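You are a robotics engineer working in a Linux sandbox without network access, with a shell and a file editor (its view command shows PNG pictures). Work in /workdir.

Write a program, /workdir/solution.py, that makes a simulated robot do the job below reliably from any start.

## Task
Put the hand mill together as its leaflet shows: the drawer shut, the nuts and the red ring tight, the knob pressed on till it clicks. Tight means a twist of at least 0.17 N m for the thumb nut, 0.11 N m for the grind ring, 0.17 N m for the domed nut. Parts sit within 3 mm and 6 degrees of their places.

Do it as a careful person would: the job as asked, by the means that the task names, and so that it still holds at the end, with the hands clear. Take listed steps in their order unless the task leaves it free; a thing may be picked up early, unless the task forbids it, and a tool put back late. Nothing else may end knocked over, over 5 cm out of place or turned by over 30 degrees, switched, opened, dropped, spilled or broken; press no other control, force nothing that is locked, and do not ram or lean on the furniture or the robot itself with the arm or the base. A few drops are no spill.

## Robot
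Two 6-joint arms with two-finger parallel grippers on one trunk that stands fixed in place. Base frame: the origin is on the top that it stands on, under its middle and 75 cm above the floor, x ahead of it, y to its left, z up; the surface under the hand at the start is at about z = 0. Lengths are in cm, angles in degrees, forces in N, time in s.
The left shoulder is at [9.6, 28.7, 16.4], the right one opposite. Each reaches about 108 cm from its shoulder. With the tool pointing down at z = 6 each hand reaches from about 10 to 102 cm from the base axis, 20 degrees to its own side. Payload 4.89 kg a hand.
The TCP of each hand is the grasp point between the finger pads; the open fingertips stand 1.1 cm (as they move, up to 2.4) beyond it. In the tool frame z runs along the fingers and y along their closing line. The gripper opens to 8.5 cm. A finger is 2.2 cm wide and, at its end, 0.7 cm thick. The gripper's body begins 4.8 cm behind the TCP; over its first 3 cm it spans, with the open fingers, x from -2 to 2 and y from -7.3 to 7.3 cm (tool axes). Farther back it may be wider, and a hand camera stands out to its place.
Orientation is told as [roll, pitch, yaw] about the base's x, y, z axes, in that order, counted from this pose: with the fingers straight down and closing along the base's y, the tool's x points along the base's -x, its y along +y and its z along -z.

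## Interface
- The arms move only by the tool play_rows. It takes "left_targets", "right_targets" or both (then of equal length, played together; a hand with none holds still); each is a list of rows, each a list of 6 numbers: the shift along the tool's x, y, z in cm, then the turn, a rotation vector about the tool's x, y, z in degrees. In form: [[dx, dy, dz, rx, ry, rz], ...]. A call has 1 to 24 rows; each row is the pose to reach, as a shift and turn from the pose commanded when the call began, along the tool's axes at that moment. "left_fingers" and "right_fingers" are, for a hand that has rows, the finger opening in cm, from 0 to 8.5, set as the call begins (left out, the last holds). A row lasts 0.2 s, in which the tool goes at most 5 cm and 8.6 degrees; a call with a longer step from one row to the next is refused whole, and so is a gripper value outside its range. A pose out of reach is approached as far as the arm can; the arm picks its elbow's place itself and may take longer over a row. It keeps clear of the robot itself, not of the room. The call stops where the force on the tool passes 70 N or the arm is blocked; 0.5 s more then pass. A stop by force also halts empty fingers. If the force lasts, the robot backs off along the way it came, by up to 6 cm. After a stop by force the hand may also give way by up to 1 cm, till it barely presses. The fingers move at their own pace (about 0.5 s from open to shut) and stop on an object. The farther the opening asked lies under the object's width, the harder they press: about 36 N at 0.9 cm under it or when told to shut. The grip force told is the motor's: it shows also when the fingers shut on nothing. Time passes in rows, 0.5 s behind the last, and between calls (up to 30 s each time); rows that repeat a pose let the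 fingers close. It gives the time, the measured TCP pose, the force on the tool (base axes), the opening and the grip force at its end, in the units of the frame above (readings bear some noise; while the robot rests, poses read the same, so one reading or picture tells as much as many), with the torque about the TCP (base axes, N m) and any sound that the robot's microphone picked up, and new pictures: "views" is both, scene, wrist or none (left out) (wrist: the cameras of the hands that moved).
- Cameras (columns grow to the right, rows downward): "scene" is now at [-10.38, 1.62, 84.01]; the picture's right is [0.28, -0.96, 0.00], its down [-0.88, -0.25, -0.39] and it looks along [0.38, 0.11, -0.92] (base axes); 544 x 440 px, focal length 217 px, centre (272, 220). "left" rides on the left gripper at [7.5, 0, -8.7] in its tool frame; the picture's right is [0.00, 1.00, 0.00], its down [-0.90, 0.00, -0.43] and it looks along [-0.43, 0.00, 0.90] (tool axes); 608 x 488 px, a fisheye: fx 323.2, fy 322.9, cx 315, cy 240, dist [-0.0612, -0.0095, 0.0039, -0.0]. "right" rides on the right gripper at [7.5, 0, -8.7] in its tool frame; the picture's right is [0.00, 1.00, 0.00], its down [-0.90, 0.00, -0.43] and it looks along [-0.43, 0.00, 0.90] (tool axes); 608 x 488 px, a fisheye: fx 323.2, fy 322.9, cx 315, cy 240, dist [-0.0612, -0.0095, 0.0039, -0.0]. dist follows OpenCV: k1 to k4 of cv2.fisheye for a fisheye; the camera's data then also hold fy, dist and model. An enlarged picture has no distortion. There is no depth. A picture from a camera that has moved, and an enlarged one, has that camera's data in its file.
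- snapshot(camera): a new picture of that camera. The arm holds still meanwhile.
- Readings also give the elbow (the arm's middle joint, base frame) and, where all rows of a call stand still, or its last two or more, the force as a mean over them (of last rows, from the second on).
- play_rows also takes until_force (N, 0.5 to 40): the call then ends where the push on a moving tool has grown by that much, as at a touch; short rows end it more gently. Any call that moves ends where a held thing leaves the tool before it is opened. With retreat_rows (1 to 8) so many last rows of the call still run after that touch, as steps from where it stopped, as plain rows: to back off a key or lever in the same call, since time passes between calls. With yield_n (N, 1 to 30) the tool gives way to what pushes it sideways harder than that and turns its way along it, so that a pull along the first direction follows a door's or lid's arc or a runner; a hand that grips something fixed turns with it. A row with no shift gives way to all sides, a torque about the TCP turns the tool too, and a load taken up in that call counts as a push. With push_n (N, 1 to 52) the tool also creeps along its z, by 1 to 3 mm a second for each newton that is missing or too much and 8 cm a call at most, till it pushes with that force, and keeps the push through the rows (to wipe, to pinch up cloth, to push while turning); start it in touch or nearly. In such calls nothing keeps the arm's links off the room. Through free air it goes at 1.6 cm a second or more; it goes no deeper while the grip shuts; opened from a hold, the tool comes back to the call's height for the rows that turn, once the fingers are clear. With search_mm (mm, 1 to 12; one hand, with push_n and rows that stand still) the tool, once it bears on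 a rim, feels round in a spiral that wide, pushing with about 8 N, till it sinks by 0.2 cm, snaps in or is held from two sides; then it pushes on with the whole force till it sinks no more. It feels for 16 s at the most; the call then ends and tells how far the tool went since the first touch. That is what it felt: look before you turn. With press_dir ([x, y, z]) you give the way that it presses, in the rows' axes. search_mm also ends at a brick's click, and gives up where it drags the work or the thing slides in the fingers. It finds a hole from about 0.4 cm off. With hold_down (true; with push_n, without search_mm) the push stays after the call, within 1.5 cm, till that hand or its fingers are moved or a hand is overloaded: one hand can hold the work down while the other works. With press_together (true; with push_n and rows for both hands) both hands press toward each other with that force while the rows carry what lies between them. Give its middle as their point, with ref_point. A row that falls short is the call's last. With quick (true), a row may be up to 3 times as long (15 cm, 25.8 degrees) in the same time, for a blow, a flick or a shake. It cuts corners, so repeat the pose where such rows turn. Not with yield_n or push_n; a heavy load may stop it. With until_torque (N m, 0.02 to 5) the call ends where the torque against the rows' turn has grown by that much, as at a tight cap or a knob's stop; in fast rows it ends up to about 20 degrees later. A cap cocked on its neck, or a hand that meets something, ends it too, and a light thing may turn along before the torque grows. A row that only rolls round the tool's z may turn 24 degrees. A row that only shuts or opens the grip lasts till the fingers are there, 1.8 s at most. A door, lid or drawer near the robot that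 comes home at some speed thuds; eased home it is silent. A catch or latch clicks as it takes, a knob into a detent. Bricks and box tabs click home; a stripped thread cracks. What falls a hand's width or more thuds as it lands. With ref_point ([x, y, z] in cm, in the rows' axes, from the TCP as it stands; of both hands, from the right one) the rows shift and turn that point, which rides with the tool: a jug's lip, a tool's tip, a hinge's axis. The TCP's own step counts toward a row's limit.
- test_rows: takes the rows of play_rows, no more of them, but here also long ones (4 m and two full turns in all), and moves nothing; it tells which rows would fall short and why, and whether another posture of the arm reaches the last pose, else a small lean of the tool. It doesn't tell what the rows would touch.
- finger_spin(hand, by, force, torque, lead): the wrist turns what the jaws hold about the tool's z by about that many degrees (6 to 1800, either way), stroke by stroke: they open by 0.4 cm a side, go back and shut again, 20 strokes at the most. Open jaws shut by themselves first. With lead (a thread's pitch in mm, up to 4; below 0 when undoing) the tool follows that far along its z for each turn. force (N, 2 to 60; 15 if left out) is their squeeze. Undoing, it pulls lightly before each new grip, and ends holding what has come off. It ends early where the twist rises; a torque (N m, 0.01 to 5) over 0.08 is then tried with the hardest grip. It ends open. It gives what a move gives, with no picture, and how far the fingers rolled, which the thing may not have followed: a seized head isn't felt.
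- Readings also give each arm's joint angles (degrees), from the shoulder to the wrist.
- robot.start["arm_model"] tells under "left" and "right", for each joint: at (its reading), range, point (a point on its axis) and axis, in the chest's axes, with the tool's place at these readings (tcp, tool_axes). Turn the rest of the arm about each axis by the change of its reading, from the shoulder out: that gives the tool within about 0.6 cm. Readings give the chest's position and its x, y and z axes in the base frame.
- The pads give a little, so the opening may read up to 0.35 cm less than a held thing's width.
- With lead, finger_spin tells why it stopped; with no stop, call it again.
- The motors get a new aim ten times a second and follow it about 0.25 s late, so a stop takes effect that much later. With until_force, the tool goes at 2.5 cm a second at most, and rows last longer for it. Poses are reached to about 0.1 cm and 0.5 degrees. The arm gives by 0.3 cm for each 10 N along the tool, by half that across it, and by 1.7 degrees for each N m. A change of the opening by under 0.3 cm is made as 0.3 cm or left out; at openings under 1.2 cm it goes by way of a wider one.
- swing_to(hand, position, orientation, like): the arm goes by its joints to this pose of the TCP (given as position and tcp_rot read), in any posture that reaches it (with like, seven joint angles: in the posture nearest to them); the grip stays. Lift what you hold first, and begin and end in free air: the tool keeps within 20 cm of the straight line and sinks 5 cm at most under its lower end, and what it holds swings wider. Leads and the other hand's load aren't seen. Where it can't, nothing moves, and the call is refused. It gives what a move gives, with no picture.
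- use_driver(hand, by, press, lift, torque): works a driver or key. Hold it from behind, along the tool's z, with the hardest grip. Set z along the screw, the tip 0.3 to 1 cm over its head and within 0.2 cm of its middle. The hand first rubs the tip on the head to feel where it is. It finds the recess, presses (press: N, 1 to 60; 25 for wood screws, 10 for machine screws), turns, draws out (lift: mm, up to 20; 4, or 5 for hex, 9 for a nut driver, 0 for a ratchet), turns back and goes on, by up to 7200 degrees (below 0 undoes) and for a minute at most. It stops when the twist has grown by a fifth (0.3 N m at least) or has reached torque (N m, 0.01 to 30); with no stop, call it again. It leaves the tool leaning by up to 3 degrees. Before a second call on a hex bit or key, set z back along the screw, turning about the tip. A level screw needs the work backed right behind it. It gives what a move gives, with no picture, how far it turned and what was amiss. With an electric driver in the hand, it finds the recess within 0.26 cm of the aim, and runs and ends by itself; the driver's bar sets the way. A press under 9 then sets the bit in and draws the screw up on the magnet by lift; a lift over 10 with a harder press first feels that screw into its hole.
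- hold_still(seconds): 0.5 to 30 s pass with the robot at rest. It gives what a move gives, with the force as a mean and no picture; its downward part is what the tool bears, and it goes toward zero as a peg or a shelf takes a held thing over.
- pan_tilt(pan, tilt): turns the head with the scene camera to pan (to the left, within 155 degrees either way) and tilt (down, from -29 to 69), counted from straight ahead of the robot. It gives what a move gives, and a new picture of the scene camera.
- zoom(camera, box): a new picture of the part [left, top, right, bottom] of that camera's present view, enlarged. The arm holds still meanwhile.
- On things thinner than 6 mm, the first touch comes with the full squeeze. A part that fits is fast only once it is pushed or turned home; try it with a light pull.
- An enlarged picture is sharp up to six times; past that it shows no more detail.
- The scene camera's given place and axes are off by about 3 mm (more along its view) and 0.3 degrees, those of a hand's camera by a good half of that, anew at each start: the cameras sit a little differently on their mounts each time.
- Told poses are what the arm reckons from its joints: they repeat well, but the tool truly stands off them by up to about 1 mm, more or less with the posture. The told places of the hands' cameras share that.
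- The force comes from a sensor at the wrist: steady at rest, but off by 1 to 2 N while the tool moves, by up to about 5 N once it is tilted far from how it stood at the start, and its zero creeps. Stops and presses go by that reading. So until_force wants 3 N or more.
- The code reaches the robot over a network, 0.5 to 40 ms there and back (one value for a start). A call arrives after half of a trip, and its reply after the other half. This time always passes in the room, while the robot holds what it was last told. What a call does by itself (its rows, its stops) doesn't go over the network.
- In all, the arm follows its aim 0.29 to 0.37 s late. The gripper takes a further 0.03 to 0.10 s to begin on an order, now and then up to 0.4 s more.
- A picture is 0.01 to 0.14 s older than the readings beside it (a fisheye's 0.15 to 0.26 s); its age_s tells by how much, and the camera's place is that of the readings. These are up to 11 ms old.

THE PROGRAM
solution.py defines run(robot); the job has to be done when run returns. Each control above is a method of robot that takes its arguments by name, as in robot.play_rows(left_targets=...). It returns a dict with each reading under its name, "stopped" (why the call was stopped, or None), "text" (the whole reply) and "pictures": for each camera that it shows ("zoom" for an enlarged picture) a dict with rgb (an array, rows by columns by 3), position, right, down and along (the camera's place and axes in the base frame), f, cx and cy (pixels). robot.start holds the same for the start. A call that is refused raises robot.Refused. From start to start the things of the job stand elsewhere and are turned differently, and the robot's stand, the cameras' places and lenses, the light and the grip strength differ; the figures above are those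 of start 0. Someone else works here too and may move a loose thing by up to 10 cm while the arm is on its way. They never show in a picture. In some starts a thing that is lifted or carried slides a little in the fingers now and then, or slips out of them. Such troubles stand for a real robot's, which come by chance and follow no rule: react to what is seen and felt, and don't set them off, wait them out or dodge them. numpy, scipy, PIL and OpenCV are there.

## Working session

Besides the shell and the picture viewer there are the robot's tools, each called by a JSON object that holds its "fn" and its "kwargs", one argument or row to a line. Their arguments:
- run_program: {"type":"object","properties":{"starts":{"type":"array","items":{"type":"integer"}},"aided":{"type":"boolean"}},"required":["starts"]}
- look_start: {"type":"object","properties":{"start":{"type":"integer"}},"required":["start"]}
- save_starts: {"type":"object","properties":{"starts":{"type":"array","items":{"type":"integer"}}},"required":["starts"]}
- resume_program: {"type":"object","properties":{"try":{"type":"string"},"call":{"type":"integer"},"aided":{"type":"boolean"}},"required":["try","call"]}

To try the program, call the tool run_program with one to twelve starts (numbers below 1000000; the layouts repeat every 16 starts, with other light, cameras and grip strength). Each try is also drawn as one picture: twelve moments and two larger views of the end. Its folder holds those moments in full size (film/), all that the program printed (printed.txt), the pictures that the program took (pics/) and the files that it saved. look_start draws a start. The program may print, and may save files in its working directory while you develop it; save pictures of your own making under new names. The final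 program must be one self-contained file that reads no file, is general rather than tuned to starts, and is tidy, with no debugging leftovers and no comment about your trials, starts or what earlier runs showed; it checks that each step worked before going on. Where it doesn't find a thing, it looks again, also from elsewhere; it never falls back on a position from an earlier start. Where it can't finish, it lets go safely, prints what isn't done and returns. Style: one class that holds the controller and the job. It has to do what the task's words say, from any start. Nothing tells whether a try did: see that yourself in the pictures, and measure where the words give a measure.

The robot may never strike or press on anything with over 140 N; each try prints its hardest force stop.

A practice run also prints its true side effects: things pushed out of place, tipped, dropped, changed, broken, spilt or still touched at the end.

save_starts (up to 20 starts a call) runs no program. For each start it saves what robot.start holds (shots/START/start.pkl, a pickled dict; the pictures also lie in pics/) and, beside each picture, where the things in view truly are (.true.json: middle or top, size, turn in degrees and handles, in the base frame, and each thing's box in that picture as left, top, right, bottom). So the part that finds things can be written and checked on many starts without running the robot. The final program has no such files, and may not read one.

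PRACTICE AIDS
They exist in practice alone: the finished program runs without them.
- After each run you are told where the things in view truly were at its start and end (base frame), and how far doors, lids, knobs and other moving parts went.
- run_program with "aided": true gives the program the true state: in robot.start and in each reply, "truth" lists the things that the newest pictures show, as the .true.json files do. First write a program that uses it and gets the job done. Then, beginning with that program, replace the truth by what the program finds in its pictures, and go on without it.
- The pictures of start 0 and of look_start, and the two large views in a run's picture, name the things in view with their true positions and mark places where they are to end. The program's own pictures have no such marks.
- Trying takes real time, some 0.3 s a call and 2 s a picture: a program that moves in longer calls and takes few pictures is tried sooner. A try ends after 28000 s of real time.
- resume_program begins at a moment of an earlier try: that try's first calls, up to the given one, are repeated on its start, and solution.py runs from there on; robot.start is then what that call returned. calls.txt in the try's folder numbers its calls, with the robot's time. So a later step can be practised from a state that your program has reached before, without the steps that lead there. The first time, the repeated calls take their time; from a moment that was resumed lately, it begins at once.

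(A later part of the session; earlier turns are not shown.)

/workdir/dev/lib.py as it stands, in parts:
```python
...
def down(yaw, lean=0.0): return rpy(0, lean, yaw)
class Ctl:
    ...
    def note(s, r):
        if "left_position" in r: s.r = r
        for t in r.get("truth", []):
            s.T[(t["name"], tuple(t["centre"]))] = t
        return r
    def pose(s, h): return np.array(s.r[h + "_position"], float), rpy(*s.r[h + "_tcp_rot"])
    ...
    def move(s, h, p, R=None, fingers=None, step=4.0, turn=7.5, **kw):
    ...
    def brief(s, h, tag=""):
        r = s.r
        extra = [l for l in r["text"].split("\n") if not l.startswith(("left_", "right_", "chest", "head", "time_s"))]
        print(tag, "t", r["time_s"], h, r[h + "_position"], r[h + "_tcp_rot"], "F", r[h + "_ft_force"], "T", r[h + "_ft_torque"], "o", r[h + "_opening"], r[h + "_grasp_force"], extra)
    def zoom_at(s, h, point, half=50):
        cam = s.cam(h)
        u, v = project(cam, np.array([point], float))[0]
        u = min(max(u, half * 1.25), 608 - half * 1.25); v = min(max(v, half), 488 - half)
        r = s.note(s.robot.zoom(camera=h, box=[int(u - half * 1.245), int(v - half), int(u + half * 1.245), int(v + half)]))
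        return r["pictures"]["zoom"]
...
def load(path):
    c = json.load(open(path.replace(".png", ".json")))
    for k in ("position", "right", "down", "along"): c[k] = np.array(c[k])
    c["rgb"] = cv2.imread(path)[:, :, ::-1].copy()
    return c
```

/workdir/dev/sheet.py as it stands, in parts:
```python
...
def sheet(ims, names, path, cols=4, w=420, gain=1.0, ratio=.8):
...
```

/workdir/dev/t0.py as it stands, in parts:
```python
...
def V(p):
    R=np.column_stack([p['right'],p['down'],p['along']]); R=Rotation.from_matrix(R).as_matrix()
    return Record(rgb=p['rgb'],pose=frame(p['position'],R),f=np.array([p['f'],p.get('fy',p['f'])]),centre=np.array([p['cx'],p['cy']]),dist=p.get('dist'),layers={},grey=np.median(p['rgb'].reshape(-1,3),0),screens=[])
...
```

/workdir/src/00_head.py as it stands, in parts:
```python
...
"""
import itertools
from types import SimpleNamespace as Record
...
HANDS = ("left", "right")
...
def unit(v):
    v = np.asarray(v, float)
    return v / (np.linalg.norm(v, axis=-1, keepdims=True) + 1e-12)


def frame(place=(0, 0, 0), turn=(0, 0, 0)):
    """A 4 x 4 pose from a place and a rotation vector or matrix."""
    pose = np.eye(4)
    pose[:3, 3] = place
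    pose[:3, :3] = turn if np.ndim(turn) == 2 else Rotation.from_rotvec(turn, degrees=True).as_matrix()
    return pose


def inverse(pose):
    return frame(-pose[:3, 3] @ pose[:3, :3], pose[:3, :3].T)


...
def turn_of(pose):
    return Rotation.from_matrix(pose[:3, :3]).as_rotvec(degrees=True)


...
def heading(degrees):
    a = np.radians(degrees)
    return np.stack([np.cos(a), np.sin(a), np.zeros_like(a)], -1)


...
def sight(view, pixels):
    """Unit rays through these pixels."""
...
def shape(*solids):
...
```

View /workdir/start0/pics/000_scene.png

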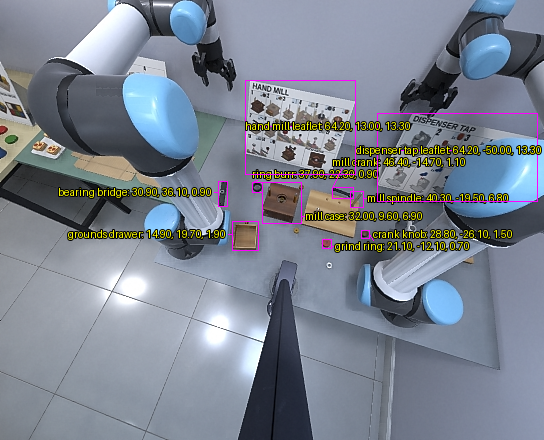

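```bash
cd /workdir && python -c "
import json
for t in json.load(open('runs/003_start0/truth.json')): print(t)
" | cut -c1-330; cat solution.py | head -60; cat runs/007_start0/calls.txt | head -5; ls runs/007_start0 runs/007_start0/film
```

```text
{'name': 'mill case', 'centre': [32.0, 9.6, 6.9], 'size': [12.8, 12.8, 13.7], 'yaw': -90.0, 'tilt': 0, 'foot_top_z': [0.0, 13.7]}
{'name': 'grounds drawer', 'centre': [14.9, 19.7, 1.9], 'size': [9.0, 11.6, 3.8], 'yaw': 104.0, 'tilt': 0, 'foot_top_z': [0.0, 3.8]}
{'name': 'mill spindle', 'centre': [40.3, -19.5, 6.8], 'size': [1.6, 1.6, 12.8], 'yaw': -90.0, 'tilt': 0, 'foot_top_z': [0.4, 13.2]}
{'name': 'cone burr', 'centre': [47.2, 18.5, 0.9], 'size': [2.8, 2.8, 1.8], 'yaw': -140.0, 'tilt': 0, 'foot_top_z': [0.0, 1.8]}
{'name': 'ring burr', 'centre': [37.9, 22.3, 0.9], 'size': [4.2, 4.2, 1.8], 'yaw': 6.0, 'tilt': 0, 'foot_top_z': [0.0, 1.8]}
{'name': 'bean hopper', 'centre': [17.6, 33.6, 2.1], 'size': [7.8, 7.8, 4.2], 'yaw': 178.0, 'tilt': 0, 'foot_top_z': [0.0, 4.2]}
{'name': 'bearing bridge', 'centre': [30.9, 36.1, 0.9], 'size': [12.6, 2.4, 1.8], 'yaw': 14.0, 'tilt': 0, 'foot_top_z': [0.0, 1.8]}
{'name': 'mill spring', 'centre': [33.9, -5.8, 2.0], 'size': [1.5, 1.5, 1.2], 'yaw': 103.0, 'tilt': 0, 'foot_top_z': [1.4, 2.6]}
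{'name': 'mill crank', 'centre': [46.4, -14.7, 1.1], 'size': [9.3, 2.0, 2.2], 'yaw': 82.0, 'tilt': 0, 'foot_top_z': [0.0, 2.2]}
{'name': 'thumb nut', 'centre': [43.5, 3.4, 0.7], 'size': [2.2, 2.2, 1.4], 'yaw': 156.0, 'tilt': 0, 'foot_top_z': [0.0, 1.4]}
{'name': 'grind ring', 'centre': [21.1, -12.1, 0.7], 'size': [3.4, 3.4, 1.4], 'yaw': -67.0, 'tilt': 0, 'foot_top_z': [0.0, 1.4]}
{'name': 'domed nut', 'centre': [51.6, -1.8, 0.9], 'size': [2.4, 2.4, 1.7], 'yaw': 15.0, 'tilt': 0, 'foot_top_z': [0.0, 1.7]}
{'name': 'crank knob', 'centre': [28.8, -26.1, 1.5], 'size': [2.8, 2.8, 3.0], 'yaw': 108.0, 'tilt': 0, 'foot_top_z': [0.0, 3.0]}
{'name': 'dispenser tap leaflet', 'centre': [64.2, -50.0, 13.3], 'size': [42.0, 19.3, 26.5], 'yaw': -90.0, 'tilt': 0, 'foot_top_z': [0.0, 26.5]}
{'name': 'hand mill leaflet', 'centre': [64.2, 13.0, 13.3], 'size': [42.0, 19.3, 26.5], 'yaw': -90.0, 'tilt': 0, 'foot_top_z': [0.0, 26.5]}
{'name': 'pizza box lid flap', 'centre': [38.5, 58.5, 0.2], 'handles': [[38.5, 57.1, 0.2]], 'moves': 'turns', 'axis': [-1.0, 0.0, 0.0], 'pivot': [38.5, 60.6, 0.2], 'now': 0.0, 'shut_open': [90.0, 0.0]}
{'name': 'thumb nut', 'centre': [22.7, 0.6, 0.7], 'size': [2.2, 2.2, 1.4], 'yaw': 12.0, 'tilt': 0, 'foot_top_z': [0.0, 1.4]}
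{'name': 'spring collar', 'centre': [12.6, -14.9, 0.4], 'size': [2.2, 2.2, 0.9], 'yaw': -154.0, 'tilt': 0, 'foot_top_z': [0.0, 0.9]}
import sys; sys.path.insert(0, "/workdir/dev")
from lib import *
import pickle
def run(robot):
    c = Ctl(robot); out = {}
    def still(): c.note(robot.hold_still(seconds=0.5))
    def keep(tag, pic): pic["reading"] = {k: v for k, v in c.r.items() if k.startswith(("left_", "right_"))}; out[tag] = pic
    for h in ("left","right"):
        p,R = c.pose(h); c.move(h, [p[0],p[1],42], R)
    c.move("left", [45, 45, 50], down(0)); c.move("right", [45, -25, 50], down(0)); still()
    keep("scene0", robot.snapshot(camera="scene")["pictures"]["scene"])
    for h in ("left", "right"):
        c.move(h, [32, 9.6, 40], down(0))
        for i, (yaw, z) in enumerate(((-90, 22), (0, 22), (90, 22), (45, 28))):
            c.move(h, [32, 9.6, z], down(yaw)); c.brief(h); still(); c.brief(h); still(); c.brief(h)
            keep(f"cal_{h}{i}", c.zoom_at(h, [32, 9.6, 7], 130))
            keep(f"wide_{h}{i}", robot.snapshot(camera=h)["pictures"][h])
        keep("scene_" + h, robot.snapshot(camera="scene")["pictures"]["scene"])
        c.move(h, [32, 9.6, 40], down(0))
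        if h == "left": c.move("left", [45, 45, 50], down(0))
    # low views of the case's front and of the drawer
    c.move("right", [18, 5, 25], down(0))
    c.move("right", [19, 9.6, 14], down(0, -25)); still()
    keep("front", c.zoom_at("right", [27, 9.6, 4], 130)); keep("posts", c.zoom_at("right", [32, 9.6, 10], 110))
    c.move("right", [18, 5, 25], down(0))
    for i, (p, yaw) in enumerate((([15, 15, 20], 90), ([22, 17, 20], 150))):
        c.move("right", p, down(yaw)); still()
        keep(f"drawer{i}", c.zoom_at("right", [14.9, 19.7, 2], 110)); keep(f"hopper{i}", c.zoom_at("right", [17.6, 33.6, 2], 60))
    c.move("right", [30, -12, 32], down(90))
    c.move("left", [32, 20, 48], down(-90, -20))
    c.move("right", [32, -8, 28], down(90, -45))
    for w in (8.5, 4, 0):
        c.move("right", [32, -8, 28], down(90, -45), fingers=w); still(); still()
        p, R = c.pose("right"); keep(f"grip{w}", c.zoom_at("left", p - 5 * R[:, 2], 100))
        keep(f"own{w}", robot.snapshot(camera="right")["pictures"]["right"])
    R = down(90, -45) @ Rot.from_rotvec([0, 0, 90], degrees=True).as_matrix()
    c.move("right", [32, -8, 28], R, fingers=3); still(); still()
    keep("gripside", c.zoom_at("left", p - 7 * R[:, 2], 115))
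    R = down(90, -45) @ Rot.from_rotvec([0, 0, 180], degrees=True).as_matrix()
    c.move("right", [32, -8, 28], R); still(); still()
    keep("gripcam", c.zoom_at("left", p - 7 * R[:, 2], 130))
    keep("scene_end", robot.snapshot(camera="scene")["pictures"]["scene"])
    pickle.dump(out, open("out.pkl", "wb"))
1 1.2 s play_rows
2 2.5 s play_rows
3 3.9 s play_rows
4 5.7 s play_rows
5 6.8 s hold_still
runs/007_start0:
calls.txt
film
film.png
out.pkl
pics
printed.txt
solution.py

runs/007_start0/film:
00_0s.png
01_7s.png
02_18s.png
03_29s.png
04_37s.png
05_48s.png
06_53s.png
07_63s.png
08_76s.png
09_86s.png
10_99s.png
11_101s.png
```

```bash
cd /workdir && cat > dev/exp.py <<'EOF'
import sys; sys.path.insert(0, "/workdir/dev")
from lib import *
import pickle
def tip(w): return 1.1+np.sqrt(5.714**2-(w/2-.49)**2)-4.3045
class E(Ctl):
    def still(s): s.note(s.robot.hold_still(seconds=0.5))
    def yaw(s,h): return s.r[h+"_tcp_rot"][2]
    def turn(s,h,p,y0,y1,lean=0,**kw):
        n=int(abs(y1-y0)//80)+1; p0=s.pose(h)[0]
        for i in range(1,n+1): s.move(h,p0+(np.array(p)-p0)*i/n,down(y0+(y1-y0)*i/n,lean),**kw)
    def grip(s,h,w):
        s.note(s.robot.play_rows(**{h+"_targets":[[0]*6]*4,h+"_fingers":w})); s.brief(h,"grip")
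    def exact(s,h,p,R):
        s.move(h,p,R); s.still()
    def rel(s,h,d,step=1.0,**kw):
        p,R=s.pose(h); r=s.move(h,p+np.array(d,float),R,step=step,**kw); return r
    def truth(s,*names):
        r=s.robot.snapshot(camera="scene"); out=[t for t in r.get("truth",[]) if any(n in t["name"] for n in names)]
        for t in out: print("   ",{k:v for k,v in t.items() if k!="size"})
    def look(s,h,p,half=80,tag=None):
        pic=s.zoom_at(h,p,half); return pic
    def search(s,h,mm=3,push=8,**kw):
        s.note(s.robot.play_rows(**{h+"_targets":[[0]*6]*3},push_n=push,search_mm=mm,**kw)); s.brief(h,"search")
EOF
cat > solution.py <<'EOF'
import sys; sys.path.insert(0, "/workdir/dev")
from exp import *
def hd(a): return np.array([np.cos(np.radians(a)),np.sin(np.radians(a)),0])
def run(robot):
    c=E(robot); L="left"; Rr="right"
    for h in (L,Rr):
        p,R = c.pose(h); c.move(h, [p[0],p[1],42], R)
    c.move(Rr,[40,-35,45],down(0))
    o=np.array([14.9,19.7,0])-0.95*hd(14); g=o+4.3*hd(104)+3.0*hd(14)
    c.move(L,[30,25,35],down(0)); c.turn(L,g+[0,0,20],0,194,fingers=3)
    c.move(L,g+[0,0,4.2],down(194),step=2); c.grip(L,0)
    c.move(L,g+[0,0,20],down(194),step=2); c.brief(L,"lifted"); c.truth("drawer")
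    # in case frame: x->-90deg, y->0deg
    C=np.array([32,9.6,0]); t=C+4.3*hd(-90)-(3.0+10.5)*hd(0)
    c.turn(L,t+[0,0,20],194,0)
    c.exact(L,t+[0,0,4.2+1.0],down(0)); c.brief(L,"before"); c.truth("drawer","case")
    for i in range(5):
        c.rel(L,[1,0,0],step=.3,until_force=6); c.still(); c.brief(L,"in")
    c.truth("drawer","case")
    c.grip(L,2); c.rel(L,[0,0,10],step=3); c.truth("drawer","case")
    c.move(L,[17,9.6,14],down(0,-20),fingers=0); c.exact(L,[17,9.6,4.6],down(0,-20))
    for i in range(9):
        r=c.rel(L,[1,0,0],step=.3,until_force=5); c.still(); c.brief(L,"push")
        if r["stopped"]: break
    c.truth("drawer","case")
    c.rel(L,[-2,0,0]); c.rel(L,[0,0,25],step=4)
    # spindle
    c.move(L,[40.3,-19.5,28],down(0),fingers=3); c.exact(L,[40.3,-19.5,10.5],down(0)); c.grip(L,0)
    c.rel(L,[0,0,3],step=.5); c.brief(L,"sp up"); c.rel(L,[0,0,14],step=3); c.truth("spindle")
    c.move(L,[32,9.6,27],down(0)); c.exact(L,[32,9.6,10.1+7.6],down(0)); c.truth("spindle","case")
    c.rel(L,[0,0,-2.5],step=.15,until_force=4); c.still(); c.brief(L,"sp down")
    c.search(L); c.truth("spindle","case")
    c.grip(L,4); c.rel(L,[0,0,10],step=2); c.truth("spindle","case")
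    c.look(L,[32,9.6,10],120)
EOF
```

```text
(no output)
```

{"fn": "run_program", "kwargs": {
  "starts": [0],
  "aided": true
}}

```text
start 0: the program ran to its end; ended at 109 s after 74 calls; force stops 0; side effects: none; picture: runs/008_start0/film.png
truly, at the start (base frame, cm): mill case middle [32.0, 9.6, 6.9], turned -90.0 degrees; grounds drawer middle [14.9, 19.7, 1.9], turned 104.0 degrees; mill spindle middle [40.3, -19.5, 6.8], turned -90.0 degrees; cone burr middle [47.2, 18.5, 0.9], turned -140.0 degrees; ring burr middle [37.9, 22.3, 0.9], turned 6.0 degrees; bean hopper middle [17.6, 33.6, 2.1], turned 178.0 degrees; bearing bridge middle [30.9, 36.1, 0.9], turned 14.0 degrees; mill spring middle [33.9, -5.8, 2.0], turned 103.0 degrees; mill crank middle [46.4, -14.7, 1.1], turned 82.0 degrees; thumb nut middle [43.5, 3.4, 0.7], turned 156.0 degrees; grind ring middle [21.1, -12.1, 0.7], turned -67.0 degrees; domed nut middle [51.6, -1.8, 0.9], turned 15.0 degrees; crank knob middle [28.8, -26.1, 1.5], turned 108.0 degrees; dispenser tap leaflet middle [64.2, -50.0, 13.3], turned -90.0 degrees; hand mill leaflet middle [64.2, 13.0, 13.3], turned -90.0 degrees; pizza box lid flap middle [38.5, 58.5, 0.2], turned to 0.0 degrees (shut 90.0, open 0.0)
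truly, at the end (base frame, cm): mill case middle [32.4, 9.6, 6.9], turned -90.0 degrees; grounds drawer middle [14.9, 19.7, 1.9], turned 104.0 degrees; mill spindle middle [49.1, 11.1, 0.6], turned -38.0 degrees; cone burr middle [47.2, 18.5, 0.9], turned -140.0 degrees; ring burr middle [37.9, 22.3, 0.9], turned 6.0 degrees; bean hopper middle [17.6, 33.6, 2.1], turned 178.0 degrees; bearing bridge middle [30.9, 36.1, 0.9], turned 14.0 degrees; mill spring middle [33.9, -5.8, 2.0], turned 103.0 degrees; spring collar middle [12.6, -14.9, 0.4], turned -154.0 degrees; mill crank middle [46.4, -14.7, 1.1], turned 82.0 degrees; thumb nut middle [43.5, 3.4, 0.7], turned 156.0 degrees; thumb nut middle [15.4, 1.3, 0.7], turned 12.0 degrees; grind ring middle [21.1, -12.1, 0.7], turned -67.0 degrees; domed nut middle [51.6, -1.8, 0.9], turned 15.0 degrees; crank knob middle [28.8, -26.1, 1.5], turned 108.0 degrees; mill parts board middle [34.8, -11.5, 1.1], turned -90.0 degrees
truly, parts that move: pizza box lid flap turns from 90 (shut) to 0 (open) degrees: 0 at the start, 0 to 0 on the way, 0 at the end
.4, 0.7, 0.3] T [-0.11, 0.0, -0.04] o 0.0 28.5 []
push t 64.4 left [24.97, 9.6, 4.52] [0.0, -19.7, 0.0] F [-0.8, 0.0, 0.4] T [-0.02, -0.04, -0.02] o 0.0 28.7 []
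STOP left stopped in row 3 (left hand): the force on the tool changed by as much as was asked; the commanded pose now lies on the row's line, as far along as the tool got
push t 66.6 left [25.21, 9.6, 4.58] [-0.1, -19.7, 0.0] F [-0.1, 0.3, 0.2] T [-0.03, 0.05, -0.01] o 0.0 29.3 []
    {'name': 'mill case', 'centre': [32.4, 9.6, 6.9], 'yaw': -90.0, 'tilt': 0, 'foot_top_z': [0.0, 13.7]}
    {'name': 'grounds drawer', 'centre': [14.9, 19.7, 1.9], 'yaw': 104.0, 'tilt': 0, 'foot_top_z': [0.0, 3.8]}
grip t 76.5 left [40.27, -19.53, 10.47] [0.0, 0.2, -0.1] F [0.0, 1.5, 1.1] T [0.06, -0.01, 0.02] o 1.01 35.9 ["left joints allow a turn about the tool's z of: [220.0, -120.0]"]
sp up t 78.3 left [40.3, -19.56, 13.48] [-0.2, 0.2, -0.1] F [0.1, 0.0, -0.5] T [0.01, 0.01, -0.02] o 1.01 35.5 ["left joints allow a turn about the tool's z of: [220.0, -120.0]"]
    {'name': 'mill spindle', 'centre': [40.3, -19.6, 23.9], 'yaw': -90.0, 'tilt': 0, 'foot_top_z': [17.5, 30.2]}
    {'name': 'mill case', 'centre': [32.4, 9.6, 6.9], 'yaw': -90.0, 'tilt': 0, 'foot_top_z': [0.0, 13.7]}
    {'name': 'mill spindle', 'centre': [32.1, 9.7, 14.1], 'yaw': -90.0, 'tilt': 0, 'foot_top_z': [7.7, 20.5]}
STOP left stopped in row 11 (left hand): the force on the tool changed by as much as was asked; the commanded pose now lies on the row's line, as far along as the tool got
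sp down t 88.3 left [32.08, 9.65, 16.41] [0.2, 0.2, 0.2] F [-0.4, -0.1, 0.4] T [0.01, -0.04, 0.02] o 1.01 35.6 []
search t 105.6 left [32.34, 9.72, 16.29] [0.3, 0.2, -0.8] F [-0.8, 0.8, 8.0] T [0.17, 0.02, -0.01] o 1.01 35.4 ["left joints allow a turn about the tool's z of: [200.0, -140.0]", 'the left tool went since the first touch: [0.26, 0.07, -0.12]']
    {'name': 'mill case', 'centre': [32.4, 9.6, 6.9], 'yaw': -90.0, 'tilt': 0, 'foot_top_z': [0.0, 13.7]}
    {'name': 'mill spindle', 'centre': [32.3, 9.7, 12.8], 'yaw': -87.0, 'tilt': 3, 'foot_top_z': [6.3, 19.2]}
grip t 107.7 left [32.34, 9.73, 16.29] [0.2, 0.2, -0.8] F [-0.4, -0.4, -0.1] T [0.06, -0.06, 0.0] o 3.95 0.1 ["left joints allow a turn about the tool's z of: [200.0, -140.0]", 'heard: thud']
    {'name': 'mill case', 'centre': [32.4, 9.6, 6.9], 'yaw': -90.0, 'tilt': 0, 'foot_top_z': [0.0, 13.7]}
    {'name': 'mill spindle', 'centre': [49.1, 11.1, 0.6], 'yaw': -38.0, 'tilt': 92, 'foot_top_z': [-0.5, 1.8]}
```

```bash
cd /workdir && cut -c1-230 runs/008_start0/printed.txt | head -40
```

```text
grip t 15.8 left [18.35, 24.71, 22.19] [0.9, 0.0, 160.8] F [0.0, -0.1, 0.5] T [0.02, -0.01, 0.01] o 0.0 26.3 ["left joints allow a turn about the tool's z of: [350.0, 0.0]"]
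lifted t 16.7 left [18.32, 24.83, 22.18] [0.9, 0.0, 161.4] F [-0.8, 0.0, 0.3] T [0.0, -0.12, 0.0] o 0.0 26.2 ['left hand out of reach, approached as far as the arm can: row 1 (row 1: joint 6 at its end (1 is at the shoulder); shor
    {'name': 'grounds drawer', 'centre': [14.9, 19.7, 1.9], 'yaw': 104.0, 'tilt': 0, 'foot_top_z': [0.0, 3.8]}
before t 25.7 left [18.41, 5.38, 5.23] [0.1, 0.0, -0.1] F [0.4, -0.3, -0.1] T [0.04, 0.05, 0.02] o 0.0 26.3 []
    {'name': 'mill case', 'centre': [32.0, 9.6, 6.9], 'yaw': -90.0, 'tilt': 0, 'foot_top_z': [0.0, 13.7]}
    {'name': 'grounds drawer', 'centre': [14.9, 19.7, 1.9], 'yaw': 104.0, 'tilt': 0, 'foot_top_z': [0.0, 3.8]}
in t 28.2 left [19.4, 5.36, 5.24] [0.1, 0.0, -0.1] F [-0.4, 0.2, 0.5] T [-0.03, -0.05, 0.0] o 0.0 26.5 []
in t 30.6 left [20.42, 5.32, 5.24] [0.1, 0.0, -0.1] F [0.0, 0.6, 0.2] T [-0.1, -0.01, 0.0] o 0.0 26.4 []
in t 33.1 left [21.44, 5.33, 5.21] [0.1, 0.0, -0.1] F [-0.3, 0.4, -0.2] T [-0.07, -0.03, 0.01] o 0.0 25.8 []
in t 35.6 left [22.42, 5.36, 5.24] [0.1, 0.0, -0.1] F [0.2, 0.0, 0.5] T [-0.01, 0.03, 0.01] o 0.0 26.3 []
in t 38.0 left [23.45, 5.3, 5.23] [0.1, 0.0, -0.1] F [-0.7, 0.3, 0.1] T [-0.05, -0.09, 0.0] o 0.0 26.0 []
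    {'name': 'mill case', 'centre': [32.0, 9.6, 6.9], 'yaw': -90.0, 'tilt': 0, 'foot_top_z': [0.0, 13.7]}
    {'name': 'grounds drawer', 'centre': [14.9, 19.7, 1.9], 'yaw': 104.0, 'tilt': 0, 'foot_top_z': [0.0, 3.8]}
grip t 39.7 left [23.45, 5.3, 5.23] [0.1, 0.1, -0.1] F [-0.6, 0.3, 0.2] T [-0.06, -0.08, 0.0] o 1.99 0.0 ["left joints allow a turn about the tool's z of: [220.0, -130.0]"]
    {'name': 'mill case', 'centre': [32.0, 9.6, 6.9], 'yaw': -90.0, 'tilt': 0, 'foot_top_z': [0.0, 13.7]}
    {'name': 'grounds drawer', 'centre': [14.9, 19.7, 1.9], 'yaw': 104.0, 'tilt': 0, 'foot_top_z': [0.0, 3.8]}
push t 47.1 left [17.97, 9.61, 4.52] [-0.1, -19.7, 0.0] F [-0.5, 0.5, 0.6] T [-0.07, 0.0, -0.05] o 0.0 29.0 []
push t 49.6 left [18.91, 9.64, 4.53] [-0.1, -19.7, 0.0] F [0.0, 0.2, 0.0] T [-0.04, 0.05, -0.03] o 0.0 29.0 []
push t 52.1 left [19.93, 9.56, 4.59] [-0.1, -19.7, 0.0] F [-0.3, 0.0, 0.0] T [-0.02, 0.01, 0.0] o 0.0 29.0 []
push t 54.5 left [20.93, 9.62, 4.57] [-0.1, -19.7, 0.0] F [-0.4, 0.1, 0.1] T [-0.02, -0.01, -0.02] o 0.0 29.0 []
push t 57.0 left [21.95, 9.58, 4.56] [-0.1, -19.7, 0.0] F [-0.4, 0.1, -0.1] T [-0.01, -0.01, 0.01] o 0.0 29.2 []
push t 59.5 left [22.95, 9.58, 4.57] [-0.1, -19.7, 0.0] F [-0.2, -0.3, 0.2] T [0.04, 0.02, 0.01] o 0.0 28.6 []
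push t 61.9 left [23.99, 9.57, 4.55] [0.0, -19.7, 0.0] F [-0.4, 0.7, 0.3] T [-0.11, 0.0, -0.04] o 0.0 28.5 []
push t 64.4 left [24.97, 9.6, 4.52] [0.0, -19.7, 0.0] F [-0.8, 0.0, 0.4] T [-0.02, -0.04, -0.02] o 0.0 28.7 []
STOP left stopped in row 3 (left hand): the force on the tool changed by as much as was asked; the commanded pose now lies on the row's line, as far along as the tool got
push t 66.6 left [25.21, 9.6, 4.58] [-0.1, -19.7, 0.0] F [-0.1, 0.3, 0.2] T [-0.03, 0.05, -0.01] o 0.0 29.3 []
    {'name': 'mill case', 'centre': [32.4, 9.6, 6.9], 'yaw': -90.0, 'tilt': 0, 'foot_top_z': [0.0, 13.7]}
    {'name': 'grounds drawer', 'centre': [14.9, 19.7, 1.9], 'yaw': 104.0, 'tilt': 0, 'foot_top_z': [0.0, 3.8]}
grip t 76.5 left [40.27, -19.53, 10.47] [0.0, 0.2, -0.1] F [0.0, 1.5, 1.1] T [0.06, -0.01, 0.02] o 1.01 35.9 ["left joints allow a turn about the tool's z of: [220.0, -120.0]"]
sp up t 78.3 left [40.3, -19.56, 13.48] [-0.2, 0.2, -0.1] F [0.1, 0.0, -0.5] T [0.01, 0.01, -0.02] o 1.01 35.5 ["left joints allow a turn about the tool's z of: [220.0, -120.0]"]
    {'name': 'mill spindle', 'centre': [40.3, -19.6, 23.9], 'yaw': -90.0, 'tilt': 0, 'foot_top_z': [17.5, 30.2]}
    {'name': 'mill case', 'centre': [32.4, 9.6, 6.9], 'yaw': -90.0, 'tilt': 0, 'foot_top_z': [0.0, 13.7]}
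    {'name': 'mill spindle', 'centre': [32.1, 9.7, 14.1], 'yaw': -90.0, 'tilt': 0, 'foot_top_z': [7.7, 20.5]}
STOP left stopped in row 11 (left hand): the force on the tool changed by as much as was asked; the commanded pose now lies on the row's line, as far along as the tool got
sp down t 88.3 left [32.08, 9.65, 16.41] [0.2, 0.2, 0.2] F [-0.4, -0.1, 0.4] T [0.01, -0.04, 0.02] o 1.01 35.6 []
search t 105.6 left [32.34, 9.72, 16.29] [0.3, 0.2, -0.8] F [-0.8, 0.8, 8.0] T [0.17, 0.02, -0.01] o 1.01 35.4 ["left joints allow a turn about the tool's z of: [200.0, -140.0]", 'the left tool went since the first touch: [0.26, 0
    {'name': 'mill case', 'centre': [32.4, 9.6, 6.9], 'yaw': -90.0, 'tilt': 0, 'foot_top_z': [0.0, 13.7]}
    {'name': 'mill spindle', 'centre': [32.3, 9.7, 12.8], 'yaw': -87.0, 'tilt': 3, 'foot_top_z': [6.3, 19.2]}
grip t 107.7 left [32.34, 9.73, 16.29] [0.2, 0.2, -0.8] F [-0.4, -0.4, -0.1] T [0.06, -0.06, 0.0] o 3.95 0.1 ["left joints allow a turn about the tool's z of: [200.0, -140.0]", 'heard: thud']
    {'name': 'mill case', 'centre': [32.4, 9.6, 6.9], 'yaw': -90.0, 'tilt': 0, 'foot_top_z': [0.0, 13.7]}
```

View /workdir/runs/008_start0/film.png

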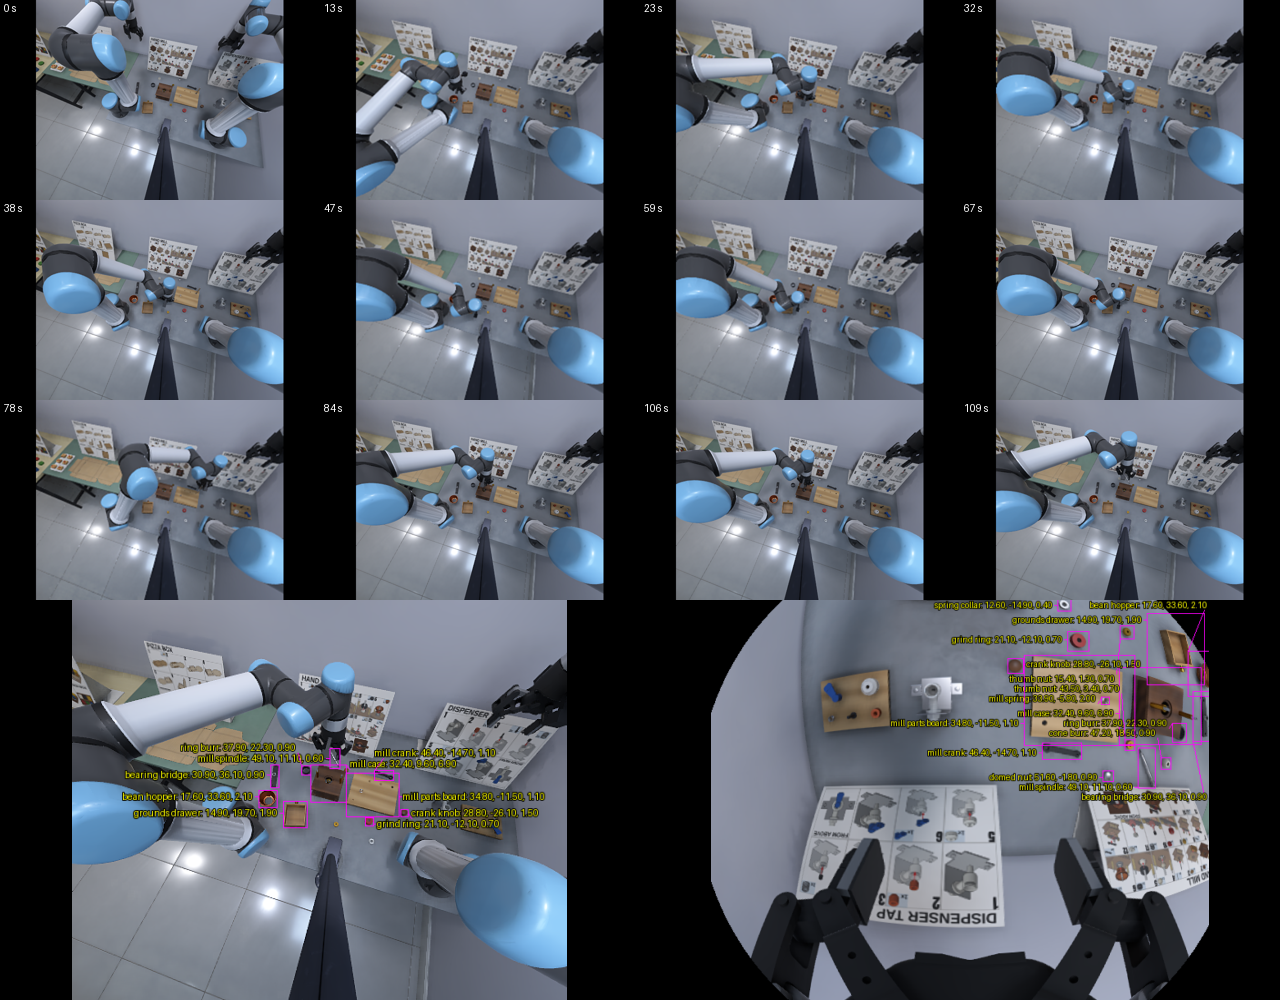

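```bash
cd /workdir
cat > src/03_arm.py <<'EOF'
# ------------------------------------------------------------------ the arms, as balls
# The figures are those of the right arm; the left one is its mirror image.
SHOULDER = np.array([6.0, -42.0, 16.4])
UPPER_ARM, FOREARM, WRIST_SIDE, WRIST_OUT, HAND_LENGTH = 42.5, 39.2, 13.4, 10.0, 24.2
JOINT_RANGE = np.array([[-60, -80, 12, -60, 18, -170], [150, 100, 158, 265, 162, 170]])
MIRROR = {"left": np.array([1, -1, 1, 1]), "right": np.ones(4)}
HAND_CAMERA = frame((7.52, 0, -8.71), -25.5 * Y) @ frame(turn=90 * Z)


def dot(a, b):
    return (a * b).sum(-1)


def joints_for(hand, poses):
    """The joint angles for these tool poses, elbow up; not a number where there are none."""
    poses = np.asarray(poses) * np.outer(MIRROR[hand], MIRROR[hand])
    x, z = poses[..., :3, 0], poses[..., :3, 2]
    wrist = poses[..., :3, 3] - HAND_LENGTH * z - SHOULDER
    with np.errstate(invalid="ignore"):
        pan = np.arctan2(wrist[..., 1], wrist[..., 0]) - np.arcsin(WRIST_SIDE / np.hypot(wrist[..., 0], wrist[..., 1]))
        ahead, side = heading(np.degrees(pan)), heading(np.degrees(pan) + 90)
        out = unit(np.cross(z, side))
        end = wrist - WRIST_OUT * out
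        far, high = dot(end, ahead), end[..., 2]
        elbow = np.arccos((far ** 2 + high ** 2 - UPPER_ARM ** 2 - FOREARM ** 2) / (2 * UPPER_ARM * FOREARM))
        lift = np.arctan2(far, high) - np.arctan2(FOREARM * np.sin(elbow), UPPER_ARM + FOREARM * np.cos(elbow))
        bend = (lift + elbow + np.arctan2(out[..., 2], dot(out, ahead)) + 1.3) % (2 * np.pi) - 1.3
        roll = np.arctan2(dot(np.cross(x, out), z), -dot(x, out))
        joints = np.degrees(np.stack([pan, lift, elbow, bend, np.arccos(dot(z, side)), roll], -1))
    inside = ((joints > JOINT_RANGE[0]) & (joints < JOINT_RANGE[1])).all(-1, keepdims=True)
    return np.where(inside, joints, np.nan)


def arm_at(hand, joints):
    """The tool poses at these joint angles, and the arm's balls (x, y, z, radius)."""
    pan, lift, elbow, bend, nod, roll = np.radians(np.moveaxis(joints, -1, 0))[..., None]
    ahead, side = heading(joints[..., 0]), heading(joints[..., 0] + 90)
    upper, lower, out = (np.sin(a) * ahead + np.cos(a) * Z for a in (lift, lift + elbow, lift + elbow - bend + np.pi / 2))
    z = np.sin(nod) * np.cross(side, out) + np.cos(nod) * side
    x = -np.cos(roll) * out - np.sin(roll) * np.cross(z, out)
    knee = SHOULDER + UPPER_ARM * upper
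    end = knee + FOREARM * lower
    wrist = end + WRIST_SIDE * side + WRIST_OUT * out
    poses = np.zeros((*z.shape[:-1], 4, 4))
    poses[..., :3, :], poses[..., 3, 3] = np.stack([x, np.cross(z, x), z, wrist + HAND_LENGTH * z], -1), 1
    limbs = ((SHOULDER + 0 * side, side, 0, 16.5, 6.2), (SHOULDER + 13.8 * side, upper, 3, UPPER_ARM, 5.6),
             (knee, side, 0, 16.5, 6.4), (knee + 0.7 * side, lower, 3, FOREARM, 4.6), (end, side, -2, 13, 4.4),
             (wrist, out, -12.5, 0, 4.4), (wrist, z, -2.5, 9, 4.2))
    balls = [np.concatenate([start + s * way, np.full_like(pan, radius)], -1) for start, way, low, high, radius in limbs
             for s in np.linspace(low, high, int((high - low) / 3) + 2)]
    return poses * np.outer(MIRROR[hand], MIRROR[hand]), np.stack(balls, -2) * MIRROR[hand]


def fingertip(opening):
    """How far the fingertips stand beyond the TCP at this opening."""
    return np.sqrt(5.714 ** 2 - (opening / 2 - 0.49) ** 2) - 3.2045


def row_of_balls(start, end, radius, xs=(0,)):
    count = int(np.linalg.norm(np.subtract(end, start)) / radius) + 2
    return [[x, y, z, radius] for x in xs for y, z in np.linspace(start, end, count)]


@functools.cache
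def gripper_balls(opening):
    pad, tip = opening / 2, fingertip(opening)
    knuckle = np.interp(opening, (0, 4, 8.5), (5.7, 6.3, 6.45)), np.interp(opening, (0, 4, 8.5), (-6.8, -7.9, -9.3))
    half = np.array(
        row_of_balls((pad + 0.35, tip - 0.35), (pad + 0.35, tip - 3.7), 0.35, (-0.75, -0.25, 0.25, 0.75))
        + row_of_balls((pad + 0.8, tip - 1.3), (pad + 0.8, tip - 4.3), 0.65, (-0.3, 0.3))
        + row_of_balls((pad + 0.8, tip - 4.3), (pad + 2.65, tip - 5.2), 0.7, (-0.7, 0.7))
        + row_of_balls((pad + 2.65, tip - 5.2), knuckle, 0.7, (-0.7, 0.7))
        + row_of_balls((pad + 0.8, tip - 4.5), (1.3, -8), 0.7, (-1.3, 0, 1.3))
        + row_of_balls(knuckle, (3, -8.5), 0.8)
        + row_of_balls((0.6, -6), (2.6, -9), 1.2, (-0.9, 0.9)))
    body = (row_of_balls((0, -11.3), (0, -14), 3.9) + row_of_balls((-0.7, -8.7), (0.7, -8.7), 1.4, (-4.1,))
            + row_of_balls((0, -10.6), (0, -11), 1.9, (-3.8, 4.3, 6.1)) + row_of_balls((0, -9.7), (0, -10.6), 1.9, (8.1,)))
    return np.vstack([half, half * [1, -1, 1, 1], body])


def placed(poses, balls):
    centres = np.einsum("...ij,nj->...ni", poses[..., :3, :3], balls[:, :3]) + poses[..., None, :3, 3]
    return np.concatenate([centres, np.broadcast_to(balls[:, 3:], (*centres.shape[:-1], 1))], -1)


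def behind(balls, points, eye, margin):
    """Which of the points the balls, grown by the margin, hide from the eye."""
    rays, centres = points - eye, balls[:, :3] - eye
    lengths = np.linalg.norm(rays, axis=1, keepdims=True)
    along = rays @ centres.T / lengths
    nearest = np.clip(along, 0, lengths)
    return (dot(centres, centres) - nearest * (2 * along - nearest) < (balls[:, 3] + margin) ** 2).any(1)


EOF
sed -i 's/^import itertools/import functools\nimport itertools/' src/00_head.py
cat > dev/t3.py <<'EOF'
exec(open('/workdir/dev/t0.py').read()); exec(open('/workdir/src/03_arm.py').read())
o=pickle.load(open('/workdir/runs/007_start0/out.pkl','rb'))
def tool(r,h): return frame(r[h+'_position'],Rotation.from_euler('xyz',r[h+'_tcp_rot'],degrees=True).as_matrix()@np.diag([-1.,1,-1]))
for k in ('scene0','cal_left0','cal_right2','front','gripcam'):
    r=o[k]['reading']
    for h in HANDS:
        q=np.delete(r[h+'_joint angles'],2); T=tool(r,h); print(k,h,(joints_for(h,T)-q).round(1),(inverse(T)@arm_at(h,q)[0])[:3,3].round(2),turn_of(inverse(T)@arm_at(h,q)[0]).round(1))
v=V(o['wide_left0']); print((inverse(tool(o['wide_left0']['reading'],'left')@HAND_CAMERA)@v.pose).round(3))
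ims=[];names=['scene0','scene_right','grip8.5','grip0','gripside','gripcam','own4','own8.5']
for k in names:
    v=V(o[k]); r=o[k]['reading']; B=[]
    for h in HANDS:
        q=np.delete(r[h+'_joint angles'],2); T=tool(r,h)
        B+=[placed(T,gripper_balls(round(r[h+'_opening'],1))),arm_at(h,q)[1]]
    B=np.vstack(B); B=B[np.linalg.norm(B[:,:3]-v.pose[:3,3],axis=1)>B[:,3]+2.5]
    H,W=v.rgb.shape[:2]; px=np.stack(np.meshgrid(np.arange(0,W,2)+1,np.arange(0,H,2)+1),-1).reshape(-1,2)
    P=v.pose[:3,3]+sight(v,px)*(150 if 'scene' in k else 32)
    mask=np.concatenate([behind(B,P[i:i+5000],v.pose[:3,3],0) for i in range(0,len(P),5000)]).reshape(H//2,W//2).astype(np.uint8)
    mask=cv2.resize(mask,(W,H),interpolation=cv2.INTER_NEAREST)
    im=(255*(v.rgb/255)**.6).astype(np.uint8); cv2.drawContours(im,cv2.findContours(mask,cv2.RETR_LIST,cv2.CHAIN_APPROX_NONE)[0],-1,(0,255,0),1); ims.append(im)
sheet(ims,names,'/workdir/pics/a.png',cols=4,w=480,ratio=.95)
EOF
python dev/t3.py
```

```text
scene0 left [-0.1 -0.   0.   0.1  0.   0. ] [ 0.01 -0.04  0.02] [0.  0.1 0.1]
scene0 right [-0.  -0.  -0.   0.   0.   0.1] [0.03 0.04 0.06] [ 0.   0.1 -0.1]
cal_left0 left [-0.  0. -0.  0.  0. -0.] [-0.02 -0.04 -0.02] [ 0. -0. -0.]
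cal_left0 right [-0.1 -0.   0.  -0.1  0.   0. ] [-0.02  0.04 -0.03] [-0.  -0.1 -0.1]
cal_right2 left [-0.1 -0.   0.   0.  -0.1 -0.1] [ 0.01 -0.02  0.01] [-0.   0.1 -0. ]
cal_right2 right [-0.  0.  0.  0.  0. -0.] [-0.02  0.02 -0.02] [-0. -0. -0.]
front left [-0.1 -0.   0.   0.  -0.1 -0.1] [ 0.01 -0.02  0.01] [-0.   0.1 -0. ]
front right [ 0.   0.  -0.  -0.1  0.   0. ] [-0.02  0.02 -0.04] [-0.1 -0.   0. ]
gripcam left [ 0.  0.  0. -0.  0. -0.] [ 0.01  0.01 -0.02] [-0.1 -0.  -0.1]
gripcam right [-0.1  0.1  0.1 -0.1 -0.1 -0.2] [ 0.06  0.02 -0.05] [-0.1 -0.  -0. ]
[[ 1.     0.002  0.001 -0.037]
 [-0.002  1.     0.001 -0.018]
 [-0.001 -0.001  1.     0.003]
 [ 0.     0.     0.     1.   ]]
```

View /workdir/pics/a.png

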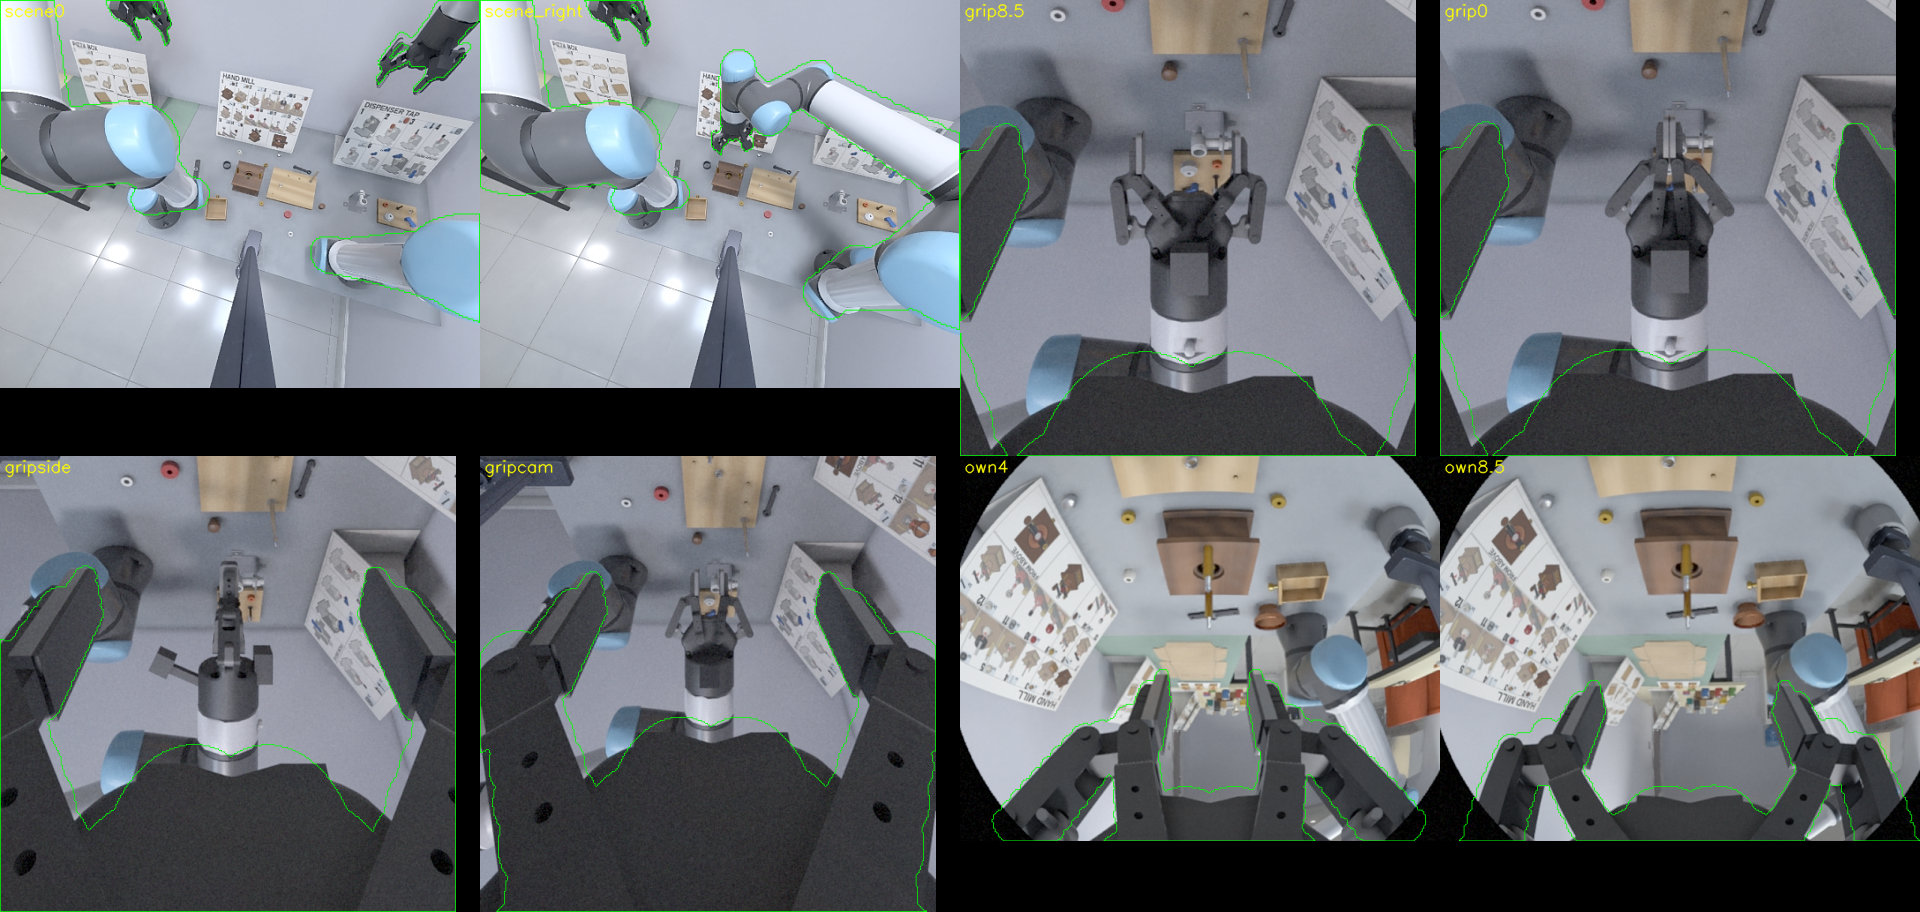

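```bash
cd /workdir && sed -i "s/names=\[.*\]$/names=['grip8.5','grip0','gripside']/; s/else 32)/else 70)/; s/ims.append(im)/ims.append(im[120:500,130:480])/; s/cols=4,w=480,ratio=.95/cols=3,w=480,ratio=1.08/" dev/t3.py && python dev/t3.py >/dev/null
```

```text
(no output)
```

View /workdir/pics/a.png

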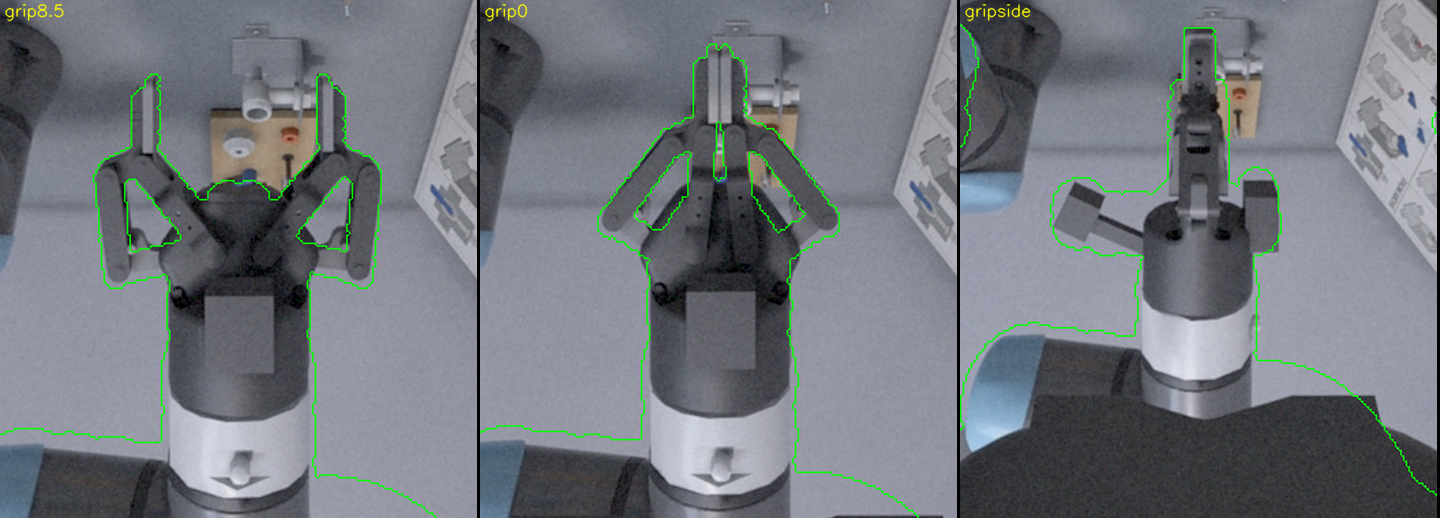

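```bash
cd /workdir && cat > solution.py <<'EOF'
import sys; sys.path.insert(0, "/workdir/dev")
exec(open('/workdir/src/00_head.py').read()); exec(open('/workdir/src/03_arm.py').read())
np.set_printoptions(suppress=True,linewidth=200,precision=3)
def tool(r,h): return frame(r[h+'_position'],Rotation.from_euler('xyz',r[h+'_tcp_rot'],degrees=True).as_matrix()@np.diag([-1.,1,-1]))
def cam(p): return frame(p['position'],Rotation.from_matrix(np.column_stack([p['right'],p['down'],p['along']])).as_matrix())
def d(a,b):
    e=inverse(a)@b; return np.r_[e[:3,3],turn_of(e)].round(2)
def run(robot):
    h='left'; r=robot.start; C=tool(r,h); rng=np.random.default_rng(0)
    print(r['pictures'][h]['position'],r['pictures'][h]['right'])
    moves=[[5,0,-4,0,0,0]]+[[20,-20,0,0,0,40]]+[[0,0,0,0,0,0]]+[[.05,0,0,0,0,0]]*3+[list(rng.uniform(-1,1,6)) for i in range(4)]+[[0,0,0,0,0,-60],[0,0,-5,0,30,0],[0,0,0,0,-30,0]]
    for mv in moves:
        mv=np.array(mv,float); n=int(max(np.linalg.norm(mv[:3])/4,np.linalg.norm(mv[3:])/7))+1
        r=robot.play_rows(left_targets=[list(mv*(i+1)/n) for i in range(n)],views='wrist'); C=C@frame(mv[:3],mv[3:])
        print('move',mv.round(1),'\n  read',d(C,tool(r,h)),'cam',d(C,cam(r['pictures'][h])@inverse(HAND_CAMERA)))
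        r=robot.hold_still(seconds=.5); p=robot.snapshot(camera=h)
        print('  read',d(C,tool(r,h)),'cam',d(C,cam(p['pictures'][h])@inverse(HAND_CAMERA)),'joints',d(C,arm_at(h,np.delete(r[h+'_joint angles'],2))[0]))
    print(p.keys(), p['pictures'][h].keys())
    r=robot.zoom(camera=h,box=[100,100,200,200]); print(r.keys(), r['pictures']['zoom'].keys())
EOF
```

```text
(no output)
```

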